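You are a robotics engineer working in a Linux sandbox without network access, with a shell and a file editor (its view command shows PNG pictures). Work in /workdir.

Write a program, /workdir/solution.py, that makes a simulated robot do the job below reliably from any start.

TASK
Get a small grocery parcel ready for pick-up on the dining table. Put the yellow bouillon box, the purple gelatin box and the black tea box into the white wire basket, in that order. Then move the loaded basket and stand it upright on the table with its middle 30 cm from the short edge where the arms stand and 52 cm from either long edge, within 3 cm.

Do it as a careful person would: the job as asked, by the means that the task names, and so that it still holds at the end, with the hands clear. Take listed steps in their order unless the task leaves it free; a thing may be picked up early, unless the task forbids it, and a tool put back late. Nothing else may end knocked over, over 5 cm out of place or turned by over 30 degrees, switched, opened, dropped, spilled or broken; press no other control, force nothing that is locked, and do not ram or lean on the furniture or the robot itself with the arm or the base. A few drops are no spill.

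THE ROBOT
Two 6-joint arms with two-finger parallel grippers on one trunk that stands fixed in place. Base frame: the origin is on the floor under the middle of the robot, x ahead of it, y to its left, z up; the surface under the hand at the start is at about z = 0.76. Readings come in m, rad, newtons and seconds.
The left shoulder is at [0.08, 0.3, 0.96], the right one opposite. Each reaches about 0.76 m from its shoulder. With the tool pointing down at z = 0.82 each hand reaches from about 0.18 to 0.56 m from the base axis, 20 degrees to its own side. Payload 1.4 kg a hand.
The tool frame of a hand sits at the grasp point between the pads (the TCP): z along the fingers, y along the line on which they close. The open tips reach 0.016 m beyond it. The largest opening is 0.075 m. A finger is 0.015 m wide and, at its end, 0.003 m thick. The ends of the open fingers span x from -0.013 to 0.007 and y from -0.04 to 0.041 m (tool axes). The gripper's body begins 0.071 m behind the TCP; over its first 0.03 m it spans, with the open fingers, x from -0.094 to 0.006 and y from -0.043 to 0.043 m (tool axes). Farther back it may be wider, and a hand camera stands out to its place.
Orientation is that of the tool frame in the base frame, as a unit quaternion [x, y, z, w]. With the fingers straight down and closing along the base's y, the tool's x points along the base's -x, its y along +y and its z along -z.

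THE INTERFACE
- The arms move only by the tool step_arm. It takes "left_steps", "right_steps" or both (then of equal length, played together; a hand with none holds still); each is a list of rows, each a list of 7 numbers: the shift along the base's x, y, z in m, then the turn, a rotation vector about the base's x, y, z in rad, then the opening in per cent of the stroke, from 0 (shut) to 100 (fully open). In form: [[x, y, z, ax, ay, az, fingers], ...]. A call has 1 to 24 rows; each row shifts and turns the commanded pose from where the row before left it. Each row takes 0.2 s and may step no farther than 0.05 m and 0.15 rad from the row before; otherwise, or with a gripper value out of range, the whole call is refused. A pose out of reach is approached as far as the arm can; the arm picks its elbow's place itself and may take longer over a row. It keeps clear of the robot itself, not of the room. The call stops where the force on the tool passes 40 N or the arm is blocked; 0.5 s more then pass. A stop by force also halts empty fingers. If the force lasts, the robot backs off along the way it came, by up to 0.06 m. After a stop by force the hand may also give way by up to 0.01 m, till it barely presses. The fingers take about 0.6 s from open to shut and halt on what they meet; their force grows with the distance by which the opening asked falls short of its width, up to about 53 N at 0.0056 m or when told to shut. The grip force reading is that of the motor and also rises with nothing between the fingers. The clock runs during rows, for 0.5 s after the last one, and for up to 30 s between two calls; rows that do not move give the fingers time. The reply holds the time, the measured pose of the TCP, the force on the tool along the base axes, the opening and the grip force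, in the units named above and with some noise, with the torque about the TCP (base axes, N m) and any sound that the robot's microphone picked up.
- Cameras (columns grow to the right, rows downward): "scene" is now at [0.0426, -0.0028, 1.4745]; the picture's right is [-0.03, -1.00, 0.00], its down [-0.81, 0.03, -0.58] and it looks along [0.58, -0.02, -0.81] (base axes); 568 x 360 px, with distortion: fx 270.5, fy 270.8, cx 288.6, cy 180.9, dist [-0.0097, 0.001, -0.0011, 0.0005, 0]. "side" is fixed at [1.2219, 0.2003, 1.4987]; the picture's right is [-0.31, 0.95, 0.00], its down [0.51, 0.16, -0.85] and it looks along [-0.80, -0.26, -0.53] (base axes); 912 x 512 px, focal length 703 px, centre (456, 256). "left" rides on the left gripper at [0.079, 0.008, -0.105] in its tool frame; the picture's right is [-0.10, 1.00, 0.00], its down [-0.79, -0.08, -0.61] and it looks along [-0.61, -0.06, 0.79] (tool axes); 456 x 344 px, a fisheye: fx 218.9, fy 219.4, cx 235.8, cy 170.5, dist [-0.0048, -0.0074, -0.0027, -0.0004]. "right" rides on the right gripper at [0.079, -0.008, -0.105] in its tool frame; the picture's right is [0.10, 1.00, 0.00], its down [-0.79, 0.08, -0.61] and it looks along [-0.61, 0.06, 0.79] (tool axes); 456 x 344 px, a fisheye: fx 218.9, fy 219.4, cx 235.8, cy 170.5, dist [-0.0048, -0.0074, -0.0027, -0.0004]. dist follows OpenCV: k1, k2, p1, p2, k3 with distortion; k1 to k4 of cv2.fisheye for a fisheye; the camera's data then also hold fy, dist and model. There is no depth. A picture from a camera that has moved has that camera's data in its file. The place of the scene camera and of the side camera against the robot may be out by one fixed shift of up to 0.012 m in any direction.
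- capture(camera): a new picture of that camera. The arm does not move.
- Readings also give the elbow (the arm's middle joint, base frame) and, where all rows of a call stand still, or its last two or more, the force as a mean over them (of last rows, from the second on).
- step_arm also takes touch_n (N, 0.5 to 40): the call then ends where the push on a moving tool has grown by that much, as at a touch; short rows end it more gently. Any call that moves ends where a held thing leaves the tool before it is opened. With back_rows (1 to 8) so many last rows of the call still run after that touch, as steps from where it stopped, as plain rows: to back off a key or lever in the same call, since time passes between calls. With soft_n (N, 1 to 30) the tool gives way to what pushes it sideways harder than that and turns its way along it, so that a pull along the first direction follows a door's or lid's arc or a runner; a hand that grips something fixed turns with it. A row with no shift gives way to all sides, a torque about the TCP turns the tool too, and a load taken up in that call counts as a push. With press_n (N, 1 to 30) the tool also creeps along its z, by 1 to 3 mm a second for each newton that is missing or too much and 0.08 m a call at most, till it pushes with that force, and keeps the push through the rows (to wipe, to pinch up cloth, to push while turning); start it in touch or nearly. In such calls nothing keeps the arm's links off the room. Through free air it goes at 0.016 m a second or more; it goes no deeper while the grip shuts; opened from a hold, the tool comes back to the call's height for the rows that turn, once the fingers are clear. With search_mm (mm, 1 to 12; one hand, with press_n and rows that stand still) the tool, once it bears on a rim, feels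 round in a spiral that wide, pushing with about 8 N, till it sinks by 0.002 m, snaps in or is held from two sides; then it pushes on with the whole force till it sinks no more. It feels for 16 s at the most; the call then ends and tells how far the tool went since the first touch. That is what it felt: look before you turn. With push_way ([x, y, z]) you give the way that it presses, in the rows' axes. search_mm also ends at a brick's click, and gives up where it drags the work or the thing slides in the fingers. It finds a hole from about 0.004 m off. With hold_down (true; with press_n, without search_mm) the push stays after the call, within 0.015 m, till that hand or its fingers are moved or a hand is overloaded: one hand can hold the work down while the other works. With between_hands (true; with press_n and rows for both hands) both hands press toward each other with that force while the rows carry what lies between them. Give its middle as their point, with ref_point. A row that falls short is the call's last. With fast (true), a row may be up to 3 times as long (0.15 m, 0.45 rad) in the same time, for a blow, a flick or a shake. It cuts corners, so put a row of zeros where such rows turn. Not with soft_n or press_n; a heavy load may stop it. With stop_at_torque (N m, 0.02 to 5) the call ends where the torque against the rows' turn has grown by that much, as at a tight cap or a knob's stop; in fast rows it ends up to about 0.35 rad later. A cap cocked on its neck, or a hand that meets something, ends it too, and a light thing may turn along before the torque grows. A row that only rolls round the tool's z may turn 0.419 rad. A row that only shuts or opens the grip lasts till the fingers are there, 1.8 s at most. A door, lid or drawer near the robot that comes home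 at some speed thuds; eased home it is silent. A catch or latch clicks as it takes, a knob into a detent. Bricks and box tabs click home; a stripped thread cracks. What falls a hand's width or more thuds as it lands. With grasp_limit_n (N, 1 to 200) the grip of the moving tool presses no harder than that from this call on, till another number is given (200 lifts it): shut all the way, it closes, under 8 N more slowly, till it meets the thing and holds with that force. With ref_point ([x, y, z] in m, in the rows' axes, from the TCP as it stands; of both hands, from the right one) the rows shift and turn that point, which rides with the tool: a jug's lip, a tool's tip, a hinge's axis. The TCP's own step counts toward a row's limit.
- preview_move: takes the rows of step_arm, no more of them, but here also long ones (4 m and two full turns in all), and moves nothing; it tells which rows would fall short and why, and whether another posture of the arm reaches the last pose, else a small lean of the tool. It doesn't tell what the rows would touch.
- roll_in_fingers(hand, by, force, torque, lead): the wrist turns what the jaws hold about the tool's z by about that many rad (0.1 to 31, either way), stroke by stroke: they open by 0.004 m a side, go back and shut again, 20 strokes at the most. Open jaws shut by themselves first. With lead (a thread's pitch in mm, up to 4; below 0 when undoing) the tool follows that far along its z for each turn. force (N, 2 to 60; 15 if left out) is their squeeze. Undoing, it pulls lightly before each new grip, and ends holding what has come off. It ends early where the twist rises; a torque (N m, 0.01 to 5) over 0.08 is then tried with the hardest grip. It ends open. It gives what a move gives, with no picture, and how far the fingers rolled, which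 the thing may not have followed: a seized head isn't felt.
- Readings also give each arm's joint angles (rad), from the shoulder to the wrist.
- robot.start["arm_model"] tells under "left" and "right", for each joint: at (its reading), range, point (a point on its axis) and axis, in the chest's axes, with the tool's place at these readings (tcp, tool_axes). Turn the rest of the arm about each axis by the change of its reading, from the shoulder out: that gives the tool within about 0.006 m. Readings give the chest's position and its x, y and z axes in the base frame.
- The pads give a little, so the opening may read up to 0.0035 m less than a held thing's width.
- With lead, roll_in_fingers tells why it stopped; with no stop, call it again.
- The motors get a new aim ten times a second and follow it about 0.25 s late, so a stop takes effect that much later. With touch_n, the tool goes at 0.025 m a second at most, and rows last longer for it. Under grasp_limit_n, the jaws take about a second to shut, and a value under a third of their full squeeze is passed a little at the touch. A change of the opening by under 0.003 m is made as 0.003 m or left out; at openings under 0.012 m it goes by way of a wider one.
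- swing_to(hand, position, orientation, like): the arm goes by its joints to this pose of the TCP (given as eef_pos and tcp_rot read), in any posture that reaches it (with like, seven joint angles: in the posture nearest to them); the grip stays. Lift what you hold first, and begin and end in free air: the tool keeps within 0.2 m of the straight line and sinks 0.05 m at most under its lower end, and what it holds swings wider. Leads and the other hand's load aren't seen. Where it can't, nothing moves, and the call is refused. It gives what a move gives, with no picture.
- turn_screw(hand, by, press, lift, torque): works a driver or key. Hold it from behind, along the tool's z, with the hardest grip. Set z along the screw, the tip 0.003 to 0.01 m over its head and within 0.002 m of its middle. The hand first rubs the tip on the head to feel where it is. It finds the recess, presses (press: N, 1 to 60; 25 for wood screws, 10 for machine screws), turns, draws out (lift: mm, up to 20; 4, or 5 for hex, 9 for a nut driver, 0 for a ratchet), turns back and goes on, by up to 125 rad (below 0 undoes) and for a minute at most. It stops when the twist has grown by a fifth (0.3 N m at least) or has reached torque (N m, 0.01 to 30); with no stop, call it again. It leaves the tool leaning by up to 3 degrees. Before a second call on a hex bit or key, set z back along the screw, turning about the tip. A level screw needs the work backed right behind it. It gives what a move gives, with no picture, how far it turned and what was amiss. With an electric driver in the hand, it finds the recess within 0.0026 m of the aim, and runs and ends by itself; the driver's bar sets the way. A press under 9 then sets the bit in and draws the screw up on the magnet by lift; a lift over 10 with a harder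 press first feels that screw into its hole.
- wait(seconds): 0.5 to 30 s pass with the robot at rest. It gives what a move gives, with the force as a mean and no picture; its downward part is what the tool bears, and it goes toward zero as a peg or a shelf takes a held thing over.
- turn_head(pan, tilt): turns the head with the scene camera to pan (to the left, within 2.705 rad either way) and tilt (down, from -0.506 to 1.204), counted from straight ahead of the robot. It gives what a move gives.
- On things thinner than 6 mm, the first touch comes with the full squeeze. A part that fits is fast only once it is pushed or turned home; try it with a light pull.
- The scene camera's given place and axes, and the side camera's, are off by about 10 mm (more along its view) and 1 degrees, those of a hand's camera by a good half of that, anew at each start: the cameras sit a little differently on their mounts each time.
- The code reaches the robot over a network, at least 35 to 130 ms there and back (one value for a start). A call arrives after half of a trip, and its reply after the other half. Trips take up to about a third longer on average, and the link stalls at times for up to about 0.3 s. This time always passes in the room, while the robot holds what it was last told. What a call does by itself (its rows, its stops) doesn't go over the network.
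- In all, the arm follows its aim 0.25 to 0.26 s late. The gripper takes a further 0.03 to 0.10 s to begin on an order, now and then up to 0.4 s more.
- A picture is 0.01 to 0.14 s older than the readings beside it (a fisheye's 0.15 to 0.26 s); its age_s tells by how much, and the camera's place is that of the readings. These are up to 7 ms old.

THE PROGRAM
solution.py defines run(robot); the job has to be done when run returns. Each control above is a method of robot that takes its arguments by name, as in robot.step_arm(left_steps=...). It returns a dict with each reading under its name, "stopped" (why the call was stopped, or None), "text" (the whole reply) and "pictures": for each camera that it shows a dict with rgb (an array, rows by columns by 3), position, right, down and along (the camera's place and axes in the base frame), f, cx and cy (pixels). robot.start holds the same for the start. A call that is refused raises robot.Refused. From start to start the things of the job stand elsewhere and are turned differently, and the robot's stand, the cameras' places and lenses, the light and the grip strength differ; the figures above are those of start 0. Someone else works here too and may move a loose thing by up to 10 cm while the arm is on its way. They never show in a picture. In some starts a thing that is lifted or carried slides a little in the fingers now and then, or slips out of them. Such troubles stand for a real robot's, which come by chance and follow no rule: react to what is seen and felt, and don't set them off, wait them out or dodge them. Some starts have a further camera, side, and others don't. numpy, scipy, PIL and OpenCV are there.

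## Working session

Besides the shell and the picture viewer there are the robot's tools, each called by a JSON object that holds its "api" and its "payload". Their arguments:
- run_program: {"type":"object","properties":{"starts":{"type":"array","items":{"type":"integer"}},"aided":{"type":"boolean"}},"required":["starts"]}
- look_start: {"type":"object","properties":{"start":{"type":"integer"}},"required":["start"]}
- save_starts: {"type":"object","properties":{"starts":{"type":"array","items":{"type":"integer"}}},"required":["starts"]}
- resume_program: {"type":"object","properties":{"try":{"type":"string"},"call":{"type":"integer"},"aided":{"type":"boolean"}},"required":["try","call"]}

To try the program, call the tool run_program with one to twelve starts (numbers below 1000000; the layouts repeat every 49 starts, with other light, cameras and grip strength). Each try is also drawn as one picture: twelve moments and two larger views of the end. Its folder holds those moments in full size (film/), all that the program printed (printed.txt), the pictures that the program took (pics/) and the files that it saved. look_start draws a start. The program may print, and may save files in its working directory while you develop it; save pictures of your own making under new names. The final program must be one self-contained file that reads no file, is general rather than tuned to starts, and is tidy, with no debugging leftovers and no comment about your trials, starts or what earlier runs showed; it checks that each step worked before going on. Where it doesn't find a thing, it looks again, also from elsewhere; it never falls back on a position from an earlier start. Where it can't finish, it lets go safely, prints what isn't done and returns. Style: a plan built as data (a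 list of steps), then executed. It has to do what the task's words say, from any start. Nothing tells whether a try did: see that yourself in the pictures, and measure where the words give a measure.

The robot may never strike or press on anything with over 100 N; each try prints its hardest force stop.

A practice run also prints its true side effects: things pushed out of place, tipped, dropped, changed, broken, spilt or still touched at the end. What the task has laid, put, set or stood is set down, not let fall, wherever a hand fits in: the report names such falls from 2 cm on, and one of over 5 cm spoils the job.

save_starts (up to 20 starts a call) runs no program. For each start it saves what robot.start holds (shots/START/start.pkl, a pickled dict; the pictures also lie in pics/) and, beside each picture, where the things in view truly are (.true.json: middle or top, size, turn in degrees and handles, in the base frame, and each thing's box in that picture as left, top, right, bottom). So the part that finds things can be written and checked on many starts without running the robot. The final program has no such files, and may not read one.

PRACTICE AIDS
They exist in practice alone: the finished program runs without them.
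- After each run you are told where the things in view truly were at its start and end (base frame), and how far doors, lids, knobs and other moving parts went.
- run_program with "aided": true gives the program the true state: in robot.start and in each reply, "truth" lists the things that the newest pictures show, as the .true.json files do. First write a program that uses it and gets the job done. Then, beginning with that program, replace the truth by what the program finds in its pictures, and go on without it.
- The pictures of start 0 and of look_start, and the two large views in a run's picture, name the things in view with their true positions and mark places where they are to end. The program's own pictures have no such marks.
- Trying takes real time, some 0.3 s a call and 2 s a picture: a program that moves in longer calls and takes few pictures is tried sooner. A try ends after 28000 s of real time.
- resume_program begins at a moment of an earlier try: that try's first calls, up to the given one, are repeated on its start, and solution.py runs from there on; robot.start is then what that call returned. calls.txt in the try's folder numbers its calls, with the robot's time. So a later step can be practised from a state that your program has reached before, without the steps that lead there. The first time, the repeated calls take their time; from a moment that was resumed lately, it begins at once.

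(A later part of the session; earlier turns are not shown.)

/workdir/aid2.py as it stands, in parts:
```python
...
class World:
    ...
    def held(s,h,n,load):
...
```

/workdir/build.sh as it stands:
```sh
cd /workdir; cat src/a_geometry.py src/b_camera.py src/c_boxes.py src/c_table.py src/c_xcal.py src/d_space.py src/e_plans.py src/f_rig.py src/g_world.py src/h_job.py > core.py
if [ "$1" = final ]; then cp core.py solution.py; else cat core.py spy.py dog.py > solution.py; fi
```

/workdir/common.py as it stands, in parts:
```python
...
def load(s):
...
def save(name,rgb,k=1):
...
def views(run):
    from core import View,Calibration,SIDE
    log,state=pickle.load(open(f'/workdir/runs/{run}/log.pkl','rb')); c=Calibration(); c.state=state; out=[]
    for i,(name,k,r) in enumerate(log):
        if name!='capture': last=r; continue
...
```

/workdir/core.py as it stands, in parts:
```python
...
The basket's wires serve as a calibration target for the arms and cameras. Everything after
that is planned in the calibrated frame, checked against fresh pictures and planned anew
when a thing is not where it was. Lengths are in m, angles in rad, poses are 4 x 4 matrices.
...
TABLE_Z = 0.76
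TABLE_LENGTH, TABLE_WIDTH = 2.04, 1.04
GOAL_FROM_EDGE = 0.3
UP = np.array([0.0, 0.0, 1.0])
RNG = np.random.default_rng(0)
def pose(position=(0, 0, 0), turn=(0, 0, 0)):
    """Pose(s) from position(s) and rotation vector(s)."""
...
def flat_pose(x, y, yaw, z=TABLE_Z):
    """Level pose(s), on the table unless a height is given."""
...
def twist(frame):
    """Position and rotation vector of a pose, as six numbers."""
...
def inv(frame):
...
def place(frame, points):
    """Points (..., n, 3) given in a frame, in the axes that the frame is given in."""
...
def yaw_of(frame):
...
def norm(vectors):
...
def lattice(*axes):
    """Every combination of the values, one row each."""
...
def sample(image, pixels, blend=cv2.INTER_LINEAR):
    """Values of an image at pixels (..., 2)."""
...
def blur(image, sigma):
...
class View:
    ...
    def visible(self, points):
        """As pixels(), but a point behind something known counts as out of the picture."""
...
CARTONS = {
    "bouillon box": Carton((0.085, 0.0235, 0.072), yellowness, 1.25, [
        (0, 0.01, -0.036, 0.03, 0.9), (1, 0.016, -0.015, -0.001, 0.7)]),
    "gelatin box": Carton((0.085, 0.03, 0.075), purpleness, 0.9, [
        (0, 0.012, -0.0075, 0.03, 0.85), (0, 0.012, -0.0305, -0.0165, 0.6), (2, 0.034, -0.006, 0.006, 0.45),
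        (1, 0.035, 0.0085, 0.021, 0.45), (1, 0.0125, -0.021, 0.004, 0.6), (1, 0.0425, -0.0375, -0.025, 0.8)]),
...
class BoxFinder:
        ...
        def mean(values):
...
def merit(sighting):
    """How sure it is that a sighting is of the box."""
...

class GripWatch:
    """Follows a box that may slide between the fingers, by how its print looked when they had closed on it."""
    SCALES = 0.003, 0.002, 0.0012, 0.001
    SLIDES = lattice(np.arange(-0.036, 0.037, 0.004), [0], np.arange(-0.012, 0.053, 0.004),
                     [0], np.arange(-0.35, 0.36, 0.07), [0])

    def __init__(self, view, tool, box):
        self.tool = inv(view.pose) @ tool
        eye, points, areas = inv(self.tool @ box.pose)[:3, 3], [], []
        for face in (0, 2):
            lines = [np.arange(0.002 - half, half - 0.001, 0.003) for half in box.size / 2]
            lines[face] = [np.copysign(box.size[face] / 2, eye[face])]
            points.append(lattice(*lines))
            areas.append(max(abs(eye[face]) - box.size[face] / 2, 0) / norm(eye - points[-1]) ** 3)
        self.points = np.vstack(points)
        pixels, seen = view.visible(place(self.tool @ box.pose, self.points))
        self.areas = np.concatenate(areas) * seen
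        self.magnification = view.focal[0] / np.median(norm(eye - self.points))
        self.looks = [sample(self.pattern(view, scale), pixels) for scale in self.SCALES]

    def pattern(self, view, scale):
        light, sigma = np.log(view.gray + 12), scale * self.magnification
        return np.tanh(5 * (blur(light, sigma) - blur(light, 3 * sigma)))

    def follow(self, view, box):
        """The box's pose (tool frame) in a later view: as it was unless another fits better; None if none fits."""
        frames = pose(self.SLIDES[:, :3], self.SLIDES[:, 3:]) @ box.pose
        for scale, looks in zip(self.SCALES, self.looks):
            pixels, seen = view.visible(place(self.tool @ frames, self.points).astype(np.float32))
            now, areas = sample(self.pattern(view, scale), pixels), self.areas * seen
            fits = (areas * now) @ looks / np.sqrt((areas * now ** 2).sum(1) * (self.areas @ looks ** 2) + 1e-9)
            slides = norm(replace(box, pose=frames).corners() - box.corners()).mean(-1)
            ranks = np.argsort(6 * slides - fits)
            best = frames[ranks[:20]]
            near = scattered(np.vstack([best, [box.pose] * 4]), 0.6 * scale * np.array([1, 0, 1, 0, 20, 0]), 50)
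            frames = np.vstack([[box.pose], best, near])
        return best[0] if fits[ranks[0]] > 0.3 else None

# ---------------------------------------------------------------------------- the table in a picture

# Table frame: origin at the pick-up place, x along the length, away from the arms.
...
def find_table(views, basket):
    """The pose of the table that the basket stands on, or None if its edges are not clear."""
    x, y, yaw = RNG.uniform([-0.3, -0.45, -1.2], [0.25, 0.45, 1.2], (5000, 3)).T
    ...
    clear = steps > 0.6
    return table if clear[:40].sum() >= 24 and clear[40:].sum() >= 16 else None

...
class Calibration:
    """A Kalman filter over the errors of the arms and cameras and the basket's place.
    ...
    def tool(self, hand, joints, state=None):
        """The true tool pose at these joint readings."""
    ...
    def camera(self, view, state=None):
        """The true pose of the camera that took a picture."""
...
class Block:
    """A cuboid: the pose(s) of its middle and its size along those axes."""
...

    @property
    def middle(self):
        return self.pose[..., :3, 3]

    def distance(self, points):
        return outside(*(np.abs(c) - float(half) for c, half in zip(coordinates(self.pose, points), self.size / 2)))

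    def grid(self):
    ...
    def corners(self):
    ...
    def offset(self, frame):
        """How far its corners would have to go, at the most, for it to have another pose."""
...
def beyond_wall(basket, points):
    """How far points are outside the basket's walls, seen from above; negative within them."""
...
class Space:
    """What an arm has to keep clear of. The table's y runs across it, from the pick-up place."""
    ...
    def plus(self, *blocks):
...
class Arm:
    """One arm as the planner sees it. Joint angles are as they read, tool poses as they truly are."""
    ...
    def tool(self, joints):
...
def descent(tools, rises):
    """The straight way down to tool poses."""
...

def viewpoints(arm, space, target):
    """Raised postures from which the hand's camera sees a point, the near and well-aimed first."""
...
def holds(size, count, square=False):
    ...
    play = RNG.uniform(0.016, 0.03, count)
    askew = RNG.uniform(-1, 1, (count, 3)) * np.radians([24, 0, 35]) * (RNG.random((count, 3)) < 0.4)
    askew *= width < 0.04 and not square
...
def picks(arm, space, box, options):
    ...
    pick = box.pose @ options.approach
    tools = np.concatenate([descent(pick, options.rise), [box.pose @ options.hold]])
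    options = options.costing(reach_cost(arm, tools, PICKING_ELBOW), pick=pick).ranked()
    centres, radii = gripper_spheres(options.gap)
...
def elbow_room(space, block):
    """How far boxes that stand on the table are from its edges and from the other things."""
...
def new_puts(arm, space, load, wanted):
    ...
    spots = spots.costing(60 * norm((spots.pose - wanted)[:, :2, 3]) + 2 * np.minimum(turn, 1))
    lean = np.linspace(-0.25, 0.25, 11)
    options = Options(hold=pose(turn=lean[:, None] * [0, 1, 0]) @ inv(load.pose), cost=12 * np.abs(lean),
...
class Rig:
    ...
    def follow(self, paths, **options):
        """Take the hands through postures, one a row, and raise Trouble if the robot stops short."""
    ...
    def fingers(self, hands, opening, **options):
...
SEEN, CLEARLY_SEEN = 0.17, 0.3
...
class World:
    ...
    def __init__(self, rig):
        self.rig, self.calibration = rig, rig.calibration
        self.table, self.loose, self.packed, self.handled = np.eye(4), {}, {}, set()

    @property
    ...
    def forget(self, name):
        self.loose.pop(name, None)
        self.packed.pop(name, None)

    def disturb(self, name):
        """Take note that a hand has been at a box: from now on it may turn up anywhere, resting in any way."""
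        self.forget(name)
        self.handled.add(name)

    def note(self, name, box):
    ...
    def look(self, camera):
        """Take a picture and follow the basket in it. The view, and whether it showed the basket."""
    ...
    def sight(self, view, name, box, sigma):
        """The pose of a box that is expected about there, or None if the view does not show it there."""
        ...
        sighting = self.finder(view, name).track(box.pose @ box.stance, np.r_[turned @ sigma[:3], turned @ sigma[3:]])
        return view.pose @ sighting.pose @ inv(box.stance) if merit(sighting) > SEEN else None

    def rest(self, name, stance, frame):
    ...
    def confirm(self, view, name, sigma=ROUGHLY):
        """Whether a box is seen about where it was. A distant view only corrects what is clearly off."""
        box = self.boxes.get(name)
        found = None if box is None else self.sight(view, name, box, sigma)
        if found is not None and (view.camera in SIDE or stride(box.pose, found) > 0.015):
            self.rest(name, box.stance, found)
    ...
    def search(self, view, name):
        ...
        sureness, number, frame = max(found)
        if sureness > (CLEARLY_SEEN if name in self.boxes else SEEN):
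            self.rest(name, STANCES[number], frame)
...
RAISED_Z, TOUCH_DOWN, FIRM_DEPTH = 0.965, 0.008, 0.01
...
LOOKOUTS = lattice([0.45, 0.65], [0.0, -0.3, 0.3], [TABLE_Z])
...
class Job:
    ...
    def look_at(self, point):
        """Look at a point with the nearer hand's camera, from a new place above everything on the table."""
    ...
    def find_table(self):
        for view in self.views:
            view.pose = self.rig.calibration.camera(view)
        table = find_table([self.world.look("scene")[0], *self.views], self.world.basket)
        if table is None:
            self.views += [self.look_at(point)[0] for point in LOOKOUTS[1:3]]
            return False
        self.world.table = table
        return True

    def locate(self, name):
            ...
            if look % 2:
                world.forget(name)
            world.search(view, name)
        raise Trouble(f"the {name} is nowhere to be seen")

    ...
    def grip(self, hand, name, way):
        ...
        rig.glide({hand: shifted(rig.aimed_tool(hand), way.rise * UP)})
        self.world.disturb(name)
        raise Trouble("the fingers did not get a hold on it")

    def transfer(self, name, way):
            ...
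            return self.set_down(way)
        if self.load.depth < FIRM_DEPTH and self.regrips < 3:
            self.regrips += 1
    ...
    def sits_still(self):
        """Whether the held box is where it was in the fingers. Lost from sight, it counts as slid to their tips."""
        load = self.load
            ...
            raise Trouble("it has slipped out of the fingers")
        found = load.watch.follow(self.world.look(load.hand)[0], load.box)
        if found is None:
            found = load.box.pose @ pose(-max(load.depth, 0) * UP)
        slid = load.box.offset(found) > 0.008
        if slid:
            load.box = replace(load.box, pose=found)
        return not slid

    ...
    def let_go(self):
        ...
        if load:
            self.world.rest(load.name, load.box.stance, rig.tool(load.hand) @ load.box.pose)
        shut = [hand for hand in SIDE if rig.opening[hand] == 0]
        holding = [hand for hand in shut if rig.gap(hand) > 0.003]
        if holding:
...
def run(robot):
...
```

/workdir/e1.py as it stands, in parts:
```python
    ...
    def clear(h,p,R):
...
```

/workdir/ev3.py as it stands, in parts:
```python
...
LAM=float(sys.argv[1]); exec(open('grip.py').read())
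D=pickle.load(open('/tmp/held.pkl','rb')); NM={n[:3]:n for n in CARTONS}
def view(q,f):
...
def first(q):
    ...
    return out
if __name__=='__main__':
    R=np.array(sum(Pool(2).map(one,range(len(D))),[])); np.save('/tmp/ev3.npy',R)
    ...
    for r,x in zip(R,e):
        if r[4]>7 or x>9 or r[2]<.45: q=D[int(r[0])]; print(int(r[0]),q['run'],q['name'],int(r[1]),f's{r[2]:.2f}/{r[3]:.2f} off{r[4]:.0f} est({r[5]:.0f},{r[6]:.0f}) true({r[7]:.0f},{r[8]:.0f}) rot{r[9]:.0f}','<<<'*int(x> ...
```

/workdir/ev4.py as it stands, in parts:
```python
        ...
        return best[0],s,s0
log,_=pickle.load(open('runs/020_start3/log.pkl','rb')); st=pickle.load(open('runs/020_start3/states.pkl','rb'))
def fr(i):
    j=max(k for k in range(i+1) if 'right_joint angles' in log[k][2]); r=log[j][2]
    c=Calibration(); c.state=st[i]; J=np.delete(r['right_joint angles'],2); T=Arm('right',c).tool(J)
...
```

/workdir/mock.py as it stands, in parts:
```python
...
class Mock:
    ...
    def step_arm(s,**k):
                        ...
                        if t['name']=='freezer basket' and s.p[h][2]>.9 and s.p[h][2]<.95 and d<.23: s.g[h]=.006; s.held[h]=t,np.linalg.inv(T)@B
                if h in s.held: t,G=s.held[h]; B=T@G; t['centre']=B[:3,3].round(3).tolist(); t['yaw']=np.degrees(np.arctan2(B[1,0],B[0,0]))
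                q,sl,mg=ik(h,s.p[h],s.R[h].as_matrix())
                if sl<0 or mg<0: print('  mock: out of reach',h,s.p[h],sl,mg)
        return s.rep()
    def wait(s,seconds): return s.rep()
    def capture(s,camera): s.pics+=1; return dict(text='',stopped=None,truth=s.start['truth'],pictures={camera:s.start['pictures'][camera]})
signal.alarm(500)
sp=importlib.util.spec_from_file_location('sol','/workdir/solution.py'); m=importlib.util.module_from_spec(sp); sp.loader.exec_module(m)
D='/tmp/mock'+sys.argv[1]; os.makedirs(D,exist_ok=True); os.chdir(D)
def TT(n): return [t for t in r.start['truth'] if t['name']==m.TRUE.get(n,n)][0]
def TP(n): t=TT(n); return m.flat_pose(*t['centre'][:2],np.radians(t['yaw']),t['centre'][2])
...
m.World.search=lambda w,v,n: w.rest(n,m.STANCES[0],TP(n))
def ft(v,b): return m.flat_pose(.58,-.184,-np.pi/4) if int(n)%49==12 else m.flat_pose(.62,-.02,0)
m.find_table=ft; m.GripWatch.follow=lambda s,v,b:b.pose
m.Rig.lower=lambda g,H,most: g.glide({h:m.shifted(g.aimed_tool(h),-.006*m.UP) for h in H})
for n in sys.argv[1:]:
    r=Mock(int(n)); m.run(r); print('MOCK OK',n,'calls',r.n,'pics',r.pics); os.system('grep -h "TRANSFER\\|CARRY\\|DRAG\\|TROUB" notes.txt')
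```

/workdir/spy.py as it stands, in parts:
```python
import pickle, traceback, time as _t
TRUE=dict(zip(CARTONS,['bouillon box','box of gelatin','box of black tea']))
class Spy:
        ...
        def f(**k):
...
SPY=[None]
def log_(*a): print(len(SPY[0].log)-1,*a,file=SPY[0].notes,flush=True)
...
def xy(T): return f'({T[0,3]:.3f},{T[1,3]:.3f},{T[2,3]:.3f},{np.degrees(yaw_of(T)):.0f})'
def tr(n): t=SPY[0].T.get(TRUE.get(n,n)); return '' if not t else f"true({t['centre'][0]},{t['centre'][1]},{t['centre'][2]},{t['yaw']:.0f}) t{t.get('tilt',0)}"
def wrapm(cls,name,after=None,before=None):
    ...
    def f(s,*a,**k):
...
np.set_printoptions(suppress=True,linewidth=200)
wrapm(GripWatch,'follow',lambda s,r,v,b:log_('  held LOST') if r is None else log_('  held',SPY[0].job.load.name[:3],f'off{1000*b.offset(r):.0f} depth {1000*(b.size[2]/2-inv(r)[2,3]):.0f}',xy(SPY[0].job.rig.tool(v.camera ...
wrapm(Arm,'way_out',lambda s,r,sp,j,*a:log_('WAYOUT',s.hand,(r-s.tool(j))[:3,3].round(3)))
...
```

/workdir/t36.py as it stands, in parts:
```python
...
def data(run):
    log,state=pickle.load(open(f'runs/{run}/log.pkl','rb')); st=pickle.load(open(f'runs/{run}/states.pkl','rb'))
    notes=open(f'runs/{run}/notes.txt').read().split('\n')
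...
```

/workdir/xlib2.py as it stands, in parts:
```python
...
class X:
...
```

View /workdir/v/m.png

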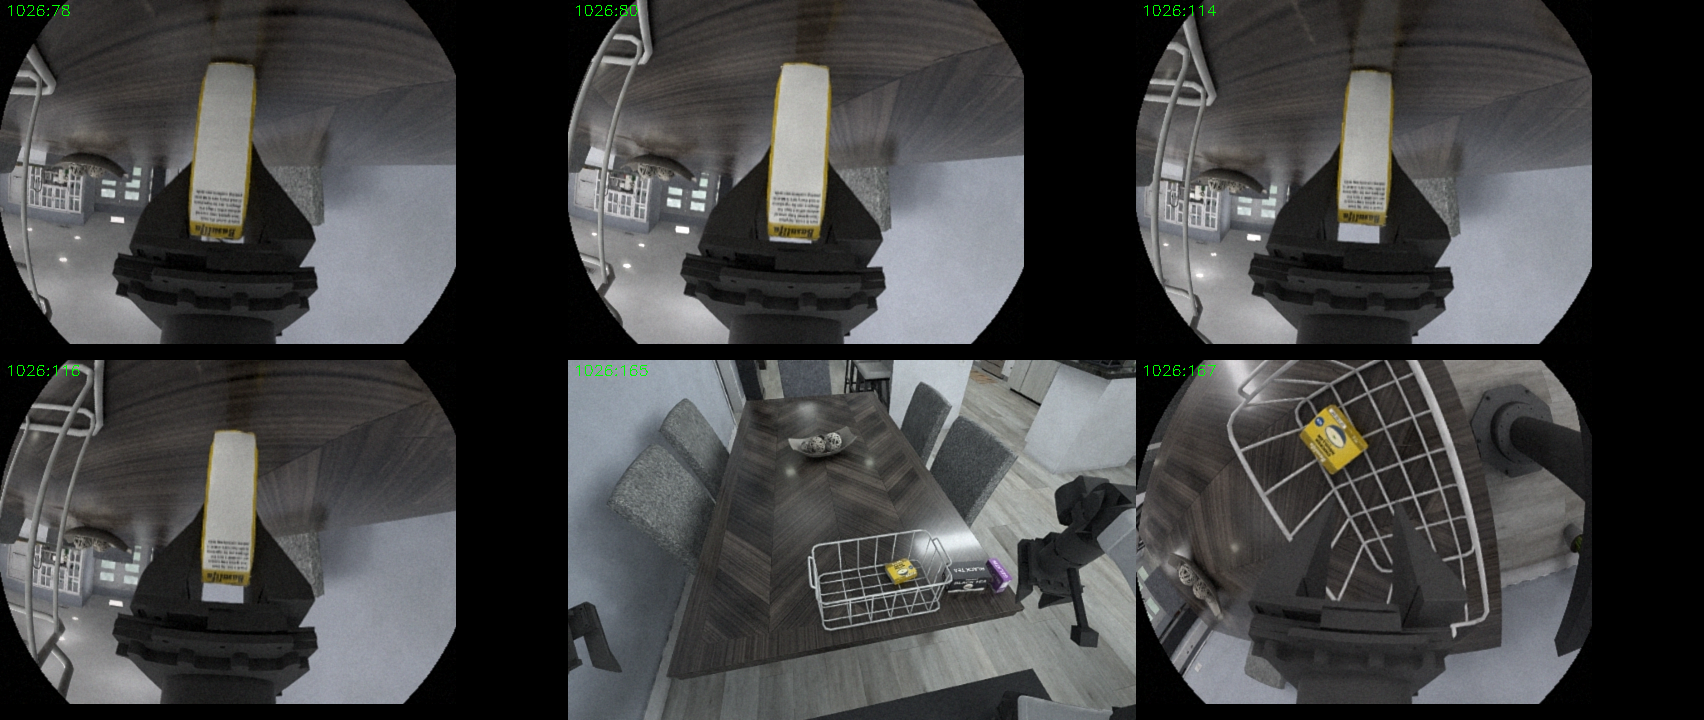

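```bash
cd /workdir && cat > t38.py <<'E'
from common import *
from core import *
log,_=pickle.load(open('runs/022_start1026/log.pkl','rb')); st=pickle.load(open('runs/022_start1026/states.pkl','rb'))
src=open('ev3.py').read(); NM={n[:3]:n for n in CARTONS}; exec(src[src.index('def view'):src.index('def one')])
def fr(i):
    j=max(k for k in range(i+1) if 'right_joint angles' in log[k][2]); r=log[j][2]
    c=Calibration(); c.state=st[i]; J=np.delete(r['right_joint angles'],2); T=Arm('right',c).tool(J)
    t=[t for t in log[i][2]['truth'] if t['name']=='bouillon box'][0]
    return dict(i=i,state=st[i],pic=log[i][2]['pictures']['right'],joints=J,reading=r,tool=T,exp=t['centre'],true=place(inv(T),np.array([t['centre']]))[0])
ims=[]
for a,b in ((78,80),(114,116)):
    q=dict(name='bou',hand='right',frames=[fr(a),fr(b)]); B=first(q); v=view(q,q['frames'][0]); w=GripWatch(v,q['frames'][0]['tool'],B)
    print(B.pose[:3,3],[f['true'] for f in q['frames']],'areas',w.areas.sum(),(w.areas>0).mean(),'looks',[float(np.sqrt(w.areas@l**2/w.areas.sum())) for l in w.looks], w.areas@w.looks[-1]**2)
    v2=view(q,q['frames'][1]); print(w.follow(v2,B))
    for vv in (v,v2):
        im=np.ascontiguousarray(vv.rgb.astype(np.uint8)); im=cv2.resize(im,None,fx=2,fy=2); px,seen=vv.visible(place(w.tool@B.pose,w.points))
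        for p,s in zip(px,seen): cv2.circle(im,tuple(int(2*x) for x in p),1,(0,255,0) if s else (255,0,0),-1)
        ims.append(im[80:560,300:620])
save('m.png',grid(ims,4))
E
python3 t38.py; sed -n 1,110p src/b_camera.py; grep -E "^(7[0-9]|8[0-5]) +at " runs/022_start1026/notes.txt | cut -c1-260
```

```text
[ 0.0134 -0.     -0.0096] [array([ 0.0134, -0.0025, -0.0096]), array([ 0.0159, -0.0007, -0.0077])] areas 23549.732582729775 0.45098039215686275 looks [0.7817920601833469, 0.6793077295385567, 0.5511236024339085, 0.5078956925577355] 6074.842730482003
[[-0.7463  0.     -0.6656  0.0141]
 [ 0.      1.      0.      0.    ]
 [ 0.6656  0.     -0.7463 -0.0226]
 [ 0.      0.      0.      1.    ]]
[ 0.0074 -0.     -0.0001] [array([ 0.0074, -0.0006, -0.0001]), array([ 0.0089, -0.    ,  0.0027])] areas 17548.369915111856 0.45098039215686275 looks [0.7485995916247226, 0.6343690601700481, 0.4914069618007277, 0.4485677785845365] 3530.9610679685275
[[-0.696   0.     -0.7181  0.0079]
 [ 0.      1.      0.      0.    ]
 [ 0.7181  0.     -0.696  -0.0002]
 [ 0.      0.      0.      1.    ]]
# ---------------------------------------------------------------------------- pictures

FAR = 9.0


def sample(image, pixels, blend=cv2.INTER_LINEAR):
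    """Values of an image at pixels (..., 2)."""
    flat = pixels.reshape(-1, 2).astype(np.float32)
    rows = np.vstack([flat, np.zeros((1024 - len(flat) % 1024, 2), np.float32)]).reshape(-1, 1024, 2)
    values = cv2.remap(image, rows, None, blend, borderMode=cv2.BORDER_REPLICATE)
    return values.reshape(-1, *image.shape[2:])[:len(flat)].reshape(pixels.shape[:-1] + image.shape[2:])


def blur(image, sigma):
    return cv2.GaussianBlur(image.astype(np.float32), (0, 0), sigma)


class View:
    """One picture with its lens, the pose it was given with and the pose it is believed to have."""

    def __init__(self, camera, picture, joints=None):
        self.camera, self.joints = camera, joints
        self.rgb = np.asarray(picture["rgb"], np.float32)
        self.gray = self.rgb.mean(2)
        axes = np.array([picture["right"], picture["down"], picture["along"]], float).T
        self.given = pose(picture["position"], Rotation.from_matrix(axes).as_rotvec())
        self.pose = self.given
        self.focal = np.array([picture["f"], picture.get("fy", picture["f"])])
        self.centre = np.array([picture["cx"], picture["cy"]])
        self.fisheye = picture.get("model") == "fisheye"
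        self.dist = np.array(picture.get("dist", np.zeros(5)), float)
        self.depth = np.full(self.gray.shape, FAR, np.float32)

    def pixels(self, points):
        """Pixels of points in the camera's own axes, and whether they are in the picture."""
        x, y, z = np.moveaxis(points, -1, 0)
        k = self.dist
        if self.fisheye:
            radius = np.hypot(x, y) + 1e-9
            angle = np.arctan2(radius, z)
            scale = angle * np.polyval(np.r_[k[3::-1], 1], angle ** 2) / radius
            u, v, inside = x * scale, y * scale, angle < 1.0
        else:
            x, y = x / np.maximum(z, 0.01), y / np.maximum(z, 0.01)
            r2 = x * x + y * y
            scale = np.polyval([k[4], k[1], k[0], 1], r2)
            u = x * scale + 2 * k[2] * x * y + k[3] * (r2 + 2 * x * x)
            v = y * scale + 2 * k[3] * x * y + k[2] * (r2 + 2 * y * y)
            inside = (z > 0.05) & (r2 < 2.5)
        pixels = np.stack([u, v], -1) * self.focal + self.centre
        return pixels, inside & ((pixels > 1) & (pixels < np.array(self.gray.shape[::-1]) - 2)).all(-1)

    def visible(self, points):
        """As pixels(), but a point behind something known counts as out of the picture."""
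        pixels, inside = self.pixels(points)
        return pixels, inside & (sample(self.depth, pixels, cv2.INTER_NEAREST) > norm(points))

    def project(self, points):
        """Pixels of points in the base frame, and whether they can be seen."""
        return self.visible((points - self.pose[:3, 3]) @ self.pose[:3, :3])

    def behind(self, bodies=(), rods=()):
        """The same view, blocked by convex bodies (corners) and by rods (start, end, radius) in the base frame."""
        view, to_camera = copy.copy(self), inv(self.pose)
        view.depth = np.full_like(self.depth, FAR)
        if len(rods):
            ends = place(to_camera, rods[:, :6].reshape(-1, 2, 3))
            pixels, inside = self.pixels(ends)
            distances = np.where(inside.all(1), norm(ends[:, 0]), 0)
            for i in np.argsort(-distances)[:np.count_nonzero(distances)]:
                cv2.line(view.depth, *np.round(8 * pixels[i]).astype(int), distances[i],
                         int(2 * rods[i, 6] * self.focal[0] / distances[i] + 2), shift=3)
        for corners in bodies:
            corners = place(to_camera, corners)
            points = ((corners[:, None] + corners) / 2).reshape(-1, 3)
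            points = points[points[:, 2] > (0.15 if self.fisheye else 0.45) * norm(points)]
            if len(points) > 2:
                hull = cv2.convexHull(np.round(self.pixels(points)[0]).astype(np.int32))
                body = cv2.fillConvexPoly(np.full_like(self.depth, FAR), hull, np.percentile(norm(points), 20))
                view.depth = np.minimum(view.depth, body)
        view.depth = np.minimum(view.depth, self.depth)
        return view


MAP_STEP = 0.005
MAP_X, MAP_Y = np.arange(0.1, 1.15, MAP_STEP), np.arange(-0.85, 0.85, MAP_STEP)


def top_view(view, image, height):
    """An image of the view laid out on a level plane (rows x, columns y); zero where unseen."""
    pixels, seen = view.project(lattice(MAP_X, MAP_Y, [height]))
    return (sample(image, pixels) * seen).astype(np.float32).reshape(len(MAP_X), len(MAP_Y))


def peaks(score, count, spacing):
    """Indices of the highest values of a top view that lie some way apart."""
    size = 2 * int(spacing / MAP_STEP) + 1
    tops = np.argwhere((score >= cv2.dilate(score, np.ones((size, size), np.uint8))) & (score > 0))
    return tops[np.argsort(-score[tuple(tops.T)])[:count]]


class Scan:
    """Short runs of pixels across the lines of a model that has this pose in a camera's axes."""

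    def __init__(self, view, frame, points, ways, reach):
        self.points, self.reach = points, reach
        self.pixels, self.seen = view.visible(place(frame, points))
        along = view.pixels(place(frame, points + 1e-3 * ways))[0] - self.pixels
        self.along = along / (norm(along)[:, None] + 1e-9)
        self.across = self.along[:, ::-1] * [-1, 1]
70       at r 1 miss [0.7 0.8 2.1] dq [ 0.03 -0.06  0.49 -0.24  0.16  0.1 ] sag [-0.08  0.54 -0.56  0.3  -0.06  0.04] lead [-0.17  0.42 -0.42  0.33 -0.33 -0.17] q3 0.85 [-0.5, 0.9, 0.7]
71       at r 1 miss [-1.6 -1.2 -3.2] dq [-0.03 -0.17 -0.02 -0.47 -0.01 -0.07] sag [-0.06  0.51 -0.27  0.15  0.03  0.1 ] lead [-0.14  0.37  0.03  0.11 -0.19 -0.08] q3 0.85 [-6.5, -5.9, -0.1]
72       at r 1 miss [-0.2 -0.5 -2.2] dq [ 0.03 -0.23  0.09 -0.13  0.05 -0.01] sag [-0.07  0.44 -0.28 -0.04  0.03  0.07] lead [-0.16  0.27  0.01 -0.17 -0.19 -0.12] q3 0.85 [-3.1, -3.5, -0.4]
74       at r 1 miss [1.9 2.4 4. ] dq [-0.03  0.17  0.04  0.73 -0.01  0.1 ] sag [-0.09  0.57 -0.16  0.08  0.06  0.01] lead [-0.17  0.42  0.42 -0.15 -0.14 -0.2 ] q3 0.94 [2.3, 2.4, 2.9]
75       at r 1 miss [1.1 1.8 3.6] dq [-0.03  0.29 -0.13  0.56  0.05 -0.01] sag [-0.11  0.67 -0.14  0.52  0.06  0.07] lead [-0.17  0.42  0.42  0.33 -0.15 -0.11] q3 0.94 [1.1, 1.8, 2.0]
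76       at r 1 miss [1.1 1.9 2.7] dq [-0.03  0.17 -0.13  0.67  0.05 -0.01] sag [-0.12  0.78 -0.19  0.74  0.07  0.07] lead [-0.17  0.42  0.34  0.33 -0.12 -0.12] q3 0.94 [-0.1, 1.3, 3.3]
77       at r 1 miss [1.4 0.3 3.4] dq [ 0.03  0.4  -0.36  0.56 -0.13  0.1 ] sag [-0.12  0.78 -0.19  0.74  0.07  0.07] lead [-0.17  0.42  0.34  0.33 -0.12 -0.12] q3 0.94 [-3.5, -2.4, 2.6]
79       at r 6 miss [ -4.5  -6.8 -24.7] dq [ 0.14 -1.95 -0.14 -1.04  0.16  0.21] sag [-0.12  0.78 -0.19  0.74  0.07  0.07] lead [-0.17 -0.42 -0.42  0.33 -0.12 -0.12] q3 0.85 [0.1, -1.6, -2.9]
81       at r 2 miss [ -5.4  -7.7 -28. ] dq [ 0.14 -1.98 -0.72 -0.59  0.16  0.21] sag [-0.12  0.78 -0.19  0.74  0.07  0.07] lead [-0.17  0.12  0.42 -0.33 -0.12 -0.12] q3 0.87 [5.8, 5.8, -1.4]
82       at r 2 miss [ -3.4  -7.2 -21.8] dq [ 0.26 -1.69 -0.14 -0.96  0.16 -0.01] sag [-0.12  0.78 -0.19  0.74  0.07  0.07] lead [-0.17  0.42  0.42 -0.33 -0.12 -0.12] q3 0.88 [3.4, 3.8, -1.1]
83       at r 2 miss [ -5.9  -8.1 -22.6] dq [ 0.14 -1.41 -0.67 -1.11  0.16 -0.01] sag [-0.12  0.78 -0.19  0.74  0.07  0.07] lead [-0.17  0.42  0.42 -0.33 -0.12 -0.12] q3 0.9 [1.7, 2.4, -0.2]
84       at r 2 miss [ -5.5  -7.6 -18.4] dq [ 0.14 -1.02 -0.64 -1.17  0.16 -0.01] sag [-0.12  0.78 -0.19  0.74  0.07  0.07] lead [-0.17  0.42  0.42 -0.33 -0.12 -0.12] q3 0.91 [-1.0, -1.4, 0.9]
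85       at r 1 miss [ -5.4  -7.5 -17.7] dq [ 0.14 -0.91 -0.76 -1.06  0.16 -0.01] sag [-0.12  0.78 -0.19  0.74  0.07  0.07] lead [-0.17  0.42  0.42 -0.33 -0.12 -0.12] q3 0.91 [-2.4, -2.8, -0.3]
```

View /workdir/v/m.png

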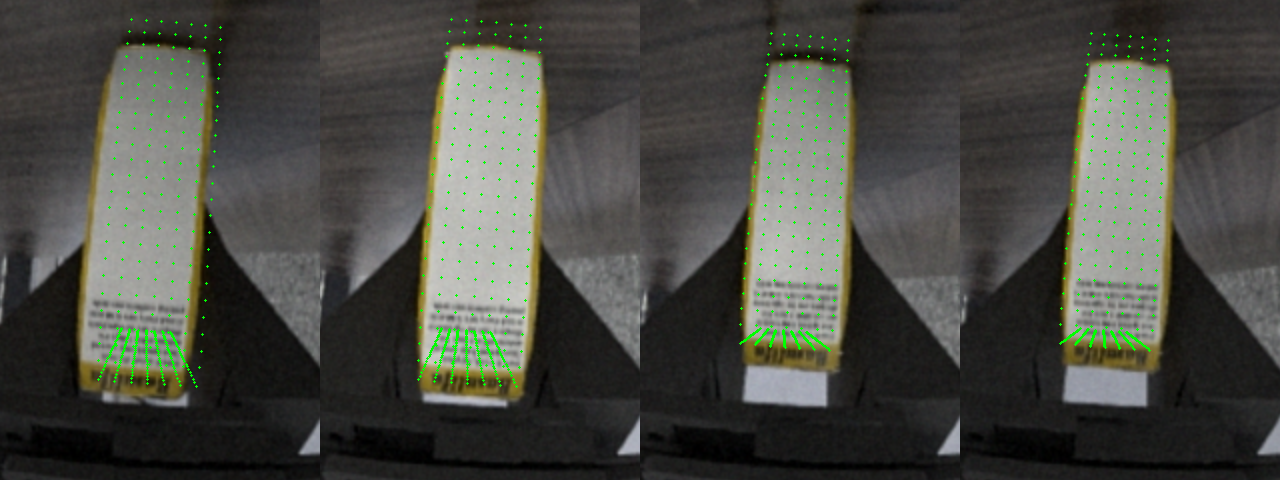

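```bash
cd /workdir && python3 - <<'E'
def edit(p,*pairs):
    s=open(p).read()
    for a,b in pairs:
        assert s.count(a)==1,(p,a,s.count(a))
        s=s.replace(a,b)
    open(p,'w').write(s)
edit('src/a_geometry.py',("TABLE_LENGTH, TABLE_WIDTH = 2.04, 1.04","TABLE_WIDTH = 1.04"))
edit('src/e_plans.py',
 ("    tools = np.concatenate([descent(pick, options.rise), [box.pose @ options.hold]])\n",
  "    closing = np.where(options.sidle[:, None, None], box.pose @ options.hold, pick)\n    tools = np.concatenate([descent(pick, options.rise), [closing]])\n"),
 ("np.radians([24, 0, 35])","np.radians([32, 0, 35])"),
 ("lean = np.linspace(-0.25, 0.25, 11)","lean = np.linspace(-0.6, 0.6, 25)"))
edit('src/c_table.py',
 ('''"""The pose of the table that the basket stands on, or None if its edges are not clear."""''','''"""The likeliest pose of the table that the basket stands on, and whether its edges are clear."""'''),
 ("    return table if clear[:40].sum() >= 24 and clear[40:].sum() >= 16 else None","    return table, clear[:40].sum() >= 24 and clear[40:].sum() >= 13"))
edit('src/g_world.py',
 ("        self.table, self.loose, self.packed, self.handled = np.eye(4), {}, {}, set()\n","        self.table, self.loose, self.packed = np.eye(4), {}, {}\n        self.handled, self.doubted = set(), set()\n"),
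 ("        self.packed.pop(name, None)\n","        self.packed.pop(name, None)\n        self.doubted.discard(name)\n"),
 ('''    def disturb(self, name):
        """Take note that a hand has been at a box: from now on it may turn up anywhere, resting in any way."""
        self.forget(name)
        self.handled.add(name)
''','''    def doubt(self, name):
        """Keep clear of where a box should be, but search for it anew: it may have fallen and rest in any way."""
        self.handled.add(name)
        self.doubted.add(name)
'''),
 ('''        box = self.boxes.get(name)
        found = None if box is None else self.sight(view, name, box, sigma)
''','''        box = None if name in self.doubted else self.boxes.get(name)
        found = None if box is None else self.sight(view, name, box, sigma)
'''),
 ('''        return view.pose @ sighting.pose @ inv(box.stance) if merit(sighting) > SEEN else None
''','''        found = view.pose @ sighting.pose @ inv(box.stance)
        return found if merit(sighting) > SEEN and norm(found[:3, 3] - box.middle) < 0.04 else None
'''),
 ("CLEARLY_SEEN if name in self.boxes else SEEN","CLEARLY_SEEN if name in self.boxes.keys() - self.doubted else SEEN"))
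s=open('src/c_boxes.py').read()
s=s[:s.index('class GripWatch:')]+'''class GripWatch:
    """Tells how a box (tool frame) slides between the fingers, by how its print looked in an earlier view."""
    SCALES = 0.003, 0.002, 0.0012, 0.001
    SLIDES = lattice(np.arange(-0.036, 0.037, 0.004), [0, -0.003, 0.003], np.arange(-0.012, 0.053, 0.004),
                     [0], np.arange(-0.35, 0.36, 0.07), [0])

    def __init__(self, view, tool, box):
        self.tool, self.box = inv(view.pose) @ tool, box
        eye, points, areas = inv(self.tool @ box.pose)[:3, 3], [], []
        for face in (0, 2):
            lines = [np.arange(0.002 - half, half - 0.001, 0.003) for half in box.size / 2]
            lines[face] = [np.copysign(box.size[face] / 2, eye[face])]
            points.append(lattice(*lines))
            areas.append(max(abs(eye[face]) - box.size[face] / 2, 0) / norm(eye - points[-1]) ** 3)
        self.points = np.vstack(points)
        pixels, seen = view.visible(place(self.tool @ box.pose, self.points))
        self.areas = np.concatenate(areas) * seen
        self.magnification = view.focal[0] / np.median(norm(eye - self.points))
        self.looks = [sample(self.pattern(view, scale), pixels) for scale in self.SCALES]

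    def pattern(self, view, scale):
        light, sigma = np.log(view.gray + 12), scale * self.magnification
        return np.tanh(5 * (blur(light, sigma) - blur(light, 3 * sigma)))

    def slid(self, slides):
        return replace(self.box, pose=pose(slides[..., :3], slides[..., 3:]) @ self.box.pose)

    def follow(self, view):
        """The box in a later view. One that is not recognised counts as having slid down to the fingertips."""
        slides = self.SLIDES
        for scale, looks in zip(self.SCALES, self.looks):
            boxes = self.slid(slides)
            pixels, seen = view.visible(place(self.tool @ boxes.pose, self.points).astype(np.float32))
            now, areas = sample(self.pattern(view, scale), pixels), self.areas * seen
            fits = (areas * now) @ looks / np.sqrt((areas * now ** 2).sum(1) * (self.areas @ looks ** 2) + 1e-9)
            ranks = np.argsort(6 * norm(boxes.corners() - self.box.corners()).mean(-1) - fits)
            best = np.vstack([slides[ranks[:20]], np.zeros((4, 6))])
            spread = RNG.normal(size=(80, *best.shape)) * scale * [0.6, 0.4, 0.6, 6, 12, 6]
            slides = np.vstack([best, *(best + spread)])
        if fits[ranks[0]] < 0.3:
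            return replace(self.box, pose=self.box.pose @ pose(-max(grip_depth(self.box), 0) * UP))
        return self.slid(best[0] * [1, 0, 1, 0, 1, 0])


def grip_depth(box):
    """How far below its top a box (tool frame) is held."""
    return box.size[2] / 2 - inv(box.pose)[2, 3]
'''
open('src/c_boxes.py','w').write(s)
edit('src/h_job.py',
 ('''
    @property
    def depth(self):
        """How far below its top the box is held."""
        return self.box.size[2] / 2 - inv(self.box.pose)[2, 3]
''',''),
 ("self.load.depth < FIRM_DEPTH","grip_depth(self.load.box) < FIRM_DEPTH"),
 ('''        for view in self.views:
            view.pose = self.rig.calibration.camera(view)
        table = find_table([self.world.look("scene")[0], *self.views], self.world.basket)
        if table is None:
            self.views += [self.look_at(point)[0] for point in LOOKOUTS[1:3]]
            return False
        self.world.table = table
        return True
''','''        """Find the table in the pictures so far; if its edges are not clear in them, look at those."""
        world = self.world
        for view in self.views:
            view.pose = self.rig.calibration.camera(view)
        world.table, clear = find_table([world.look("scene")[0], *self.views], world.basket)
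        if not clear:
            for point in place(world.table, lattice([-0.1], [-0.45, 0.45], [0.0])):
                self.views.append(self.look_at(point)[0])
        return clear
'''),
 ("        self.world.disturb(name)\n","        self.world.doubt(name)\n"),
 ("        world.disturb(name)\n","        world.forget(name)\n        world.handled.add(name)\n"),
 ('''        """Whether the held box is where it was in the fingers. Lost from sight, it counts as slid to their tips."""''','''        """Whether the held box is still where it was in the fingers."""'''),
 ('''        found = load.watch.follow(self.world.look(load.hand)[0], load.box)
        if found is None:
            found = load.box.pose @ pose(-max(load.depth, 0) * UP)
        slid = load.box.offset(found) > 0.008
        if slid:
            load.box = replace(load.box, pose=found)
''','''        view = self.world.look(load.hand)[0]
        found = load.watch.follow(view)
        load.watch = GripWatch(view, self.rig.tool(load.hand), found)
        slid = load.box.offset(found.pose) > 0.008
        if slid:
            load.box = found
'''),
 ('''            self.world.rest(load.name, load.box.stance, rig.tool(load.hand) @ load.box.pose)
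''','''            self.world.rest(load.name, load.box.stance, rig.tool(load.hand) @ load.box.pose)
            self.world.doubt(load.name)
'''))
s=open('spy.py').read()
i=s.index("wrapm(GripWatch,'follow'"); j=s.index("\n",i)
s=s[:i]+"wrapm(GripWatch,'follow',lambda s,r,v:log_('  held',SPY[0].job.load.name[:3],f'off{1000*s.box.offset(r.pose):.0f} depth {1000*grip_depth(r):.0f}',xy(SPY[0].job.rig.tool(v.camera)@r.pose),tr(SPY[0].job.load.name)))"+s[j:]
open('spy.py','w').write(s)
edit('mock.py',
 ("m.find_table=ft; m.GripWatch.follow=lambda s,v,b:b.pose","m.find_table=lambda v,b:(ft(v,b),True); m.GripWatch.follow=lambda s,v:s.box"),
 ("def ft(v,b): return m.flat_pose(.58,-.184,-np.pi/4) if int(n)%49==12 else m.flat_pose(.62,-.02,0)",
  "def ft(v,b):\n    t=[t for t in r.start['truth'] if t['name']=='dining table']\n    if not t: return m.flat_pose(*TABS.get(int(n)%49,(.59,-.02)),0)\n    return m.flat_pose(*t[0]['top'][:2],np.radians(t[0]['yaw']+90))@m.flat_pose(-.72,0,0,0)\nTABS={}\nfor f in glob.glob('/workdir/runs/*/log.pkl')[:0]: pass\nTABS.update({36:(.59,-.02),39:(.59,-.02),40:(.64,-.07),43:(.59,-.02),41:(.69,-.02)})"),
 ("                if h in s.held: t,G=s.held[h]; B=T@G; t['centre']=B[:3,3].round(3).tolist(); t['yaw']=np.degrees(np.arctan2(B[1,0],B[0,0]))",
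  """                if h in s.held:
                    t,G=s.held[h]; B=T@G; F=lambda t:m.flat_pose(*t['centre'][:2],np.radians(t['yaw']),t['centre'][2]); B0=F(t)
                    riders=[u for u in s.start['truth'] if 'box' in u['name'] and t['name']=='freezer basket' and m.beyond_wall(B0,np.array([u['centre']]))[0]<0]
                    t['centre']=B[:3,3].tolist(); t['yaw']=np.degrees(np.arctan2(B[1,0],B[0,0]))
                    for u in riders: U=F(t)@m.inv(B0)@F(u); u['centre']=U[:3,3].tolist(); u['yaw']=np.degrees(m.yaw_of(U))"""),
 ("signal.alarm(500)\n",""),
 ("    r=Mock(int(n)); m.run(r);","""    signal.alarm(400); r=Mock(int(n)); print('==',n,flush=True)
    if os.environ.get('SHAKE'):
        g=np.random.default_rng(int(n)+int(os.environ['SHAKE'])); sp=m.Space(ft(0,0),TP('freezer basket')@m.pose((0,0,-.085)),[])
        for k in m.CARTONS:
            for _ in range(50):
                P=TP(k); a=g.uniform(0,6.3); d=g.uniform(.03,.1); P=m.flat_pose(P[0,3]+d*np.cos(a),P[1,3]+d*np.sin(a),m.yaw_of(P)+g.normal()*.1,P[2,3])
                if m.elbow_room(sp.plus(*[m.Block(TP(o),m.CARTONS[o].size) for o in m.CARTONS if o!=k]),m.Block(P,m.CARTONS[k].size))>.02:
                    TT(k).update(centre=P[:3,3].tolist(),yaw=np.degrees(m.yaw_of(P))); break
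            print('   ',k,np.round(TT(k)['centre'][:2],3),round(TT(k)['yaw']))
    m.run(r); sys.stdout.flush();"""))
E
sh build.sh && awk 'length>120' core.py
cat > ev5.py <<'E'
from common import *
from core import *
import time,sys
from multiprocessing import Pool
D=pickle.load(open('/tmp/held.pkl','rb')); NM={n[:3]:n for n in CARTONS}
src=open('ev3.py').read(); exec(src[src.index('def view'):src.index('def one')])
def add(run,h,name,tn,idx):
    log,_=pickle.load(open(f'runs/{run}/log.pkl','rb')); st=pickle.load(open(f'runs/{run}/states.pkl','rb'))
    def fr(i):
        j=max(k for k in range(i+1) if 'right_joint angles' in log[k][2]); r=log[j][2]
        c=Calibration(); c.state=st[i]; J=np.delete(r[h+'_joint angles'],2); T=Arm(h,c).tool(J)
        t=[t for t in log[i][2]['truth'] if t['name']==tn][0]
        return dict(i=i,state=st[i],pic=log[i][2]['pictures'][h],joints=J,reading=r,tool=T,exp=t['centre'],true=place(inv(T),np.array([t['centre']]))[0])
    D.append(dict(run=run,name=name,hand=h,frames=[fr(i) for i in idx]))
N=len(D)
add('020_start3','right','gel','box of gelatin',(146,148,154,160)); add('022_start1026','right','bou','bouillon box',(78,80)); add('022_start1026','right','bou','bouillon box',(150,152,157))
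add('020_start1','right','tea','box of black tea',(229,231,237,243))
def one(k):
    q=D[k]; f0=q['frames'][0]; b=first(q); b0=b.pose; w=GripWatch(view(q,f0),f0['tool'],b); out=[]
    for f in q['frames'][1:]:
        t=time.process_time(); v=view(q,f); n=w.follow(v); off=b.offset(n.pose); b=n; P=b.pose; w=GripWatch(v,f['tool'],b)
        d=1000*(P-b0)[[0,2],3]; dt=1000*(f['true']-f0['true'])[[0,2]]
        out.append((k,f['i'],0,0,1000*off,*d,*dt,np.degrees(twist(inv(b0)@P)[4]),time.process_time()-t))
    return out
if __name__=='__main__':
    R=np.array(sum(Pool(2).map(one,range(len(D))),[]))
    e=norm(R[:,5:7]-R[:,7:9]); print('n',len(R),'err pct',np.percentile(e,[50,90,98,100]).round(1),'t',R[:,-1].mean().round(2),flush=True)
    for r,x in zip(R,e):
        if x>11 or r[0]>=N or r[4]>8: q=D[int(r[0])]; print('  ',int(r[0]),q['run'],q['name'],int(r[1]),f'off{r[4]:.0f} est({r[5]:.0f},{r[6]:.0f}) true({r[7]:.0f},{r[8]:.0f}) rot{r[9]:.0f}','<<<'*int(x>11))
E
export OMP_NUM_THREADS=1 OPENBLAS_NUM_THREADS=1; timeout 400 python3 ev5.py; time timeout 150 python3 mock.py 34 | tail -20
```

```text
n 205 err pct [ 2.7  6.6  9.7 14.2] t 1.14
   4 015_start11 bou 112 off18 est(7,10) true(15,6) rot-6 
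   7 015_start12 bou 68 off26 est(20,8) true(23,10) rot-5 
   8 015_start12 gel 105 off25 est(-5,21) true(-8,22) rot4 
   9 015_start12 tea 181 off7 est(-0,3) true(12,5) rot-4 <<<
   28 017_start13 tea 225 off15 est(5,10) true(4,13) rot-4 
   43 017_start6 gel 135 off18 est(-6,1) true(-0,5) rot-13 
   50 017_start9 tea 276 off8 est(1,7) true(2,7) rot-1 
   57 019_start995 tea 178 off17 est(9,6) true(12,8) rot-6 
   62 019_start998 gel 148 off43 est(7,42) true(7,40) rot-0 
   63 019_start998 tea 203 off10 est(4,5) true(5,1) rot-3 
   64 020_start3 gel 148 off31 est(-8,30) true(-7,43) rot-0 <<<
   64 020_start3 gel 154 off5 est(-8,34) true(-4,48) rot2 <<<
   64 020_start3 gel 160 off0 est(-8,34) true(-4,47) rot2 <<<
   65 022_start1026 bou 80 off1 est(-0,0) true(2,2) rot-1 
   66 022_start1026 bou 152 off1 est(0,-0) true(2,1) rot-0 
   66 022_start1026 bou 157 off5 est(2,4) true(-5,-1) rot-0 
   67 020_start1 tea 231 off22 est(8,19) true(7,21) rot-2 
   67 020_start1 tea 237 off8 est(8,24) true(11,27) rot-4 
   67 020_start1 tea 243 off0 est(8,24) true(11,27) rot-4 
== 34
Done: the three boxes are in the basket, and it stands at the pick-up place.
207 table (0.640,-0.070,0.760,0) basket (0.635,-0.072,0.760,0) packed ['bou', 'gel', 'tea'] cpu 6
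52 TRANSFER bou left c8.4 tilt 50 rise 50 askew [-8.  0. 10.] (0.604,0.010,0.802,118)
92 TRANSFER gel right c8.0 tilt 20 rise 37 askew [-15.   0.  -2.] (0.545,-0.050,0.803,7)
133 TRANSFER tea right c2.5 tilt 62 rise 37 askew [-0.  0. -0.] (0.585,0.141,0.803,-112)
173 CARRY (0.575,0.056,0.760,0) (0.640,-0.070,0.760,0) [0.1, 0.2]
MOCK OK 34 calls 131 pics 76
real	0m6.253s
user	0m5.508s
sys	0m0.435s
```

```bash
cd /workdir && export OMP_NUM_THREADS=1 OPENBLAS_NUM_THREADS=1; cp /tmp/final_021.py /tmp/keep.py; cp solution.py /tmp/devsol.py; sed -i "s#'/workdir/solution.py'#'/tmp/devsol.py'#" mock.py; sh build.sh final
cat > mk.sh <<'E'
#!/bin/sh
# usage: mk.sh tag [shake]
mkdir -p /tmp/mk/$1; rm -f /tmp/mk/$1/*
ls shots | sort -n | awk '$1<49' | SHAKE=$2 xargs -P2 -I{} sh -c "timeout 200 python3 mock.py {} > /tmp/mk/$1/{}.txt 2>&1"
for f in /tmp/mk/$1/*.txt; do grep -q '^Done' $f || echo "FAIL $f: $(grep -v TRANSFER $f | grep -E 'basket:|place:|Error' | sort | uniq -c | sort -rn | head -2 | cut -c1-110 | tr '\n' ' ')"; done
echo "$1 troubles: $(cat /tmp/mk/$1/*.txt | grep -c TROUBLE) drags $(cat /tmp/mk/$1/*.txt | grep -c DRAG) transfers $(cat /tmp/mk/$1/*.txt | grep -c TRANSFER)"
E
time sh mk.sh plain; grep -l TROUBLE /tmp/mk/plain/*
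```

```text
FAIL /tmp/mk/plain/14.txt:      17 the tea box in the basket: the fingers did not get a hold on it 
FAIL /tmp/mk/plain/26.txt:      19 the tea box in the basket: the fingers did not get a hold on it 
plain troubles: 47 drags 13 transfers 196
/tmp/mk/plain/13.txt
/tmp/mk/plain/14.txt
/tmp/mk/plain/26.txt
/tmp/mk/plain/41.txt
/tmp/mk/plain/6.txt
/tmp/mk/plain/7.txt
real	3m40.572s
user	6m21.143s
sys	0m22.844s
```

```bash
cd /workdir && export OMP_NUM_THREADS=1 OPENBLAS_NUM_THREADS=1; time sh mk.sh s1 1000
```

```text
FAIL /tmp/mk/s1/41.txt:      17 the tea box in the basket: it can be neither taken nor drawn nearer       1 the tea box in the basket: things are not seen where they were 
s1 troubles: 33 drags 15 transfers 164
real	3m33.898s
user	6m23.240s
sys	0m24.990s
```

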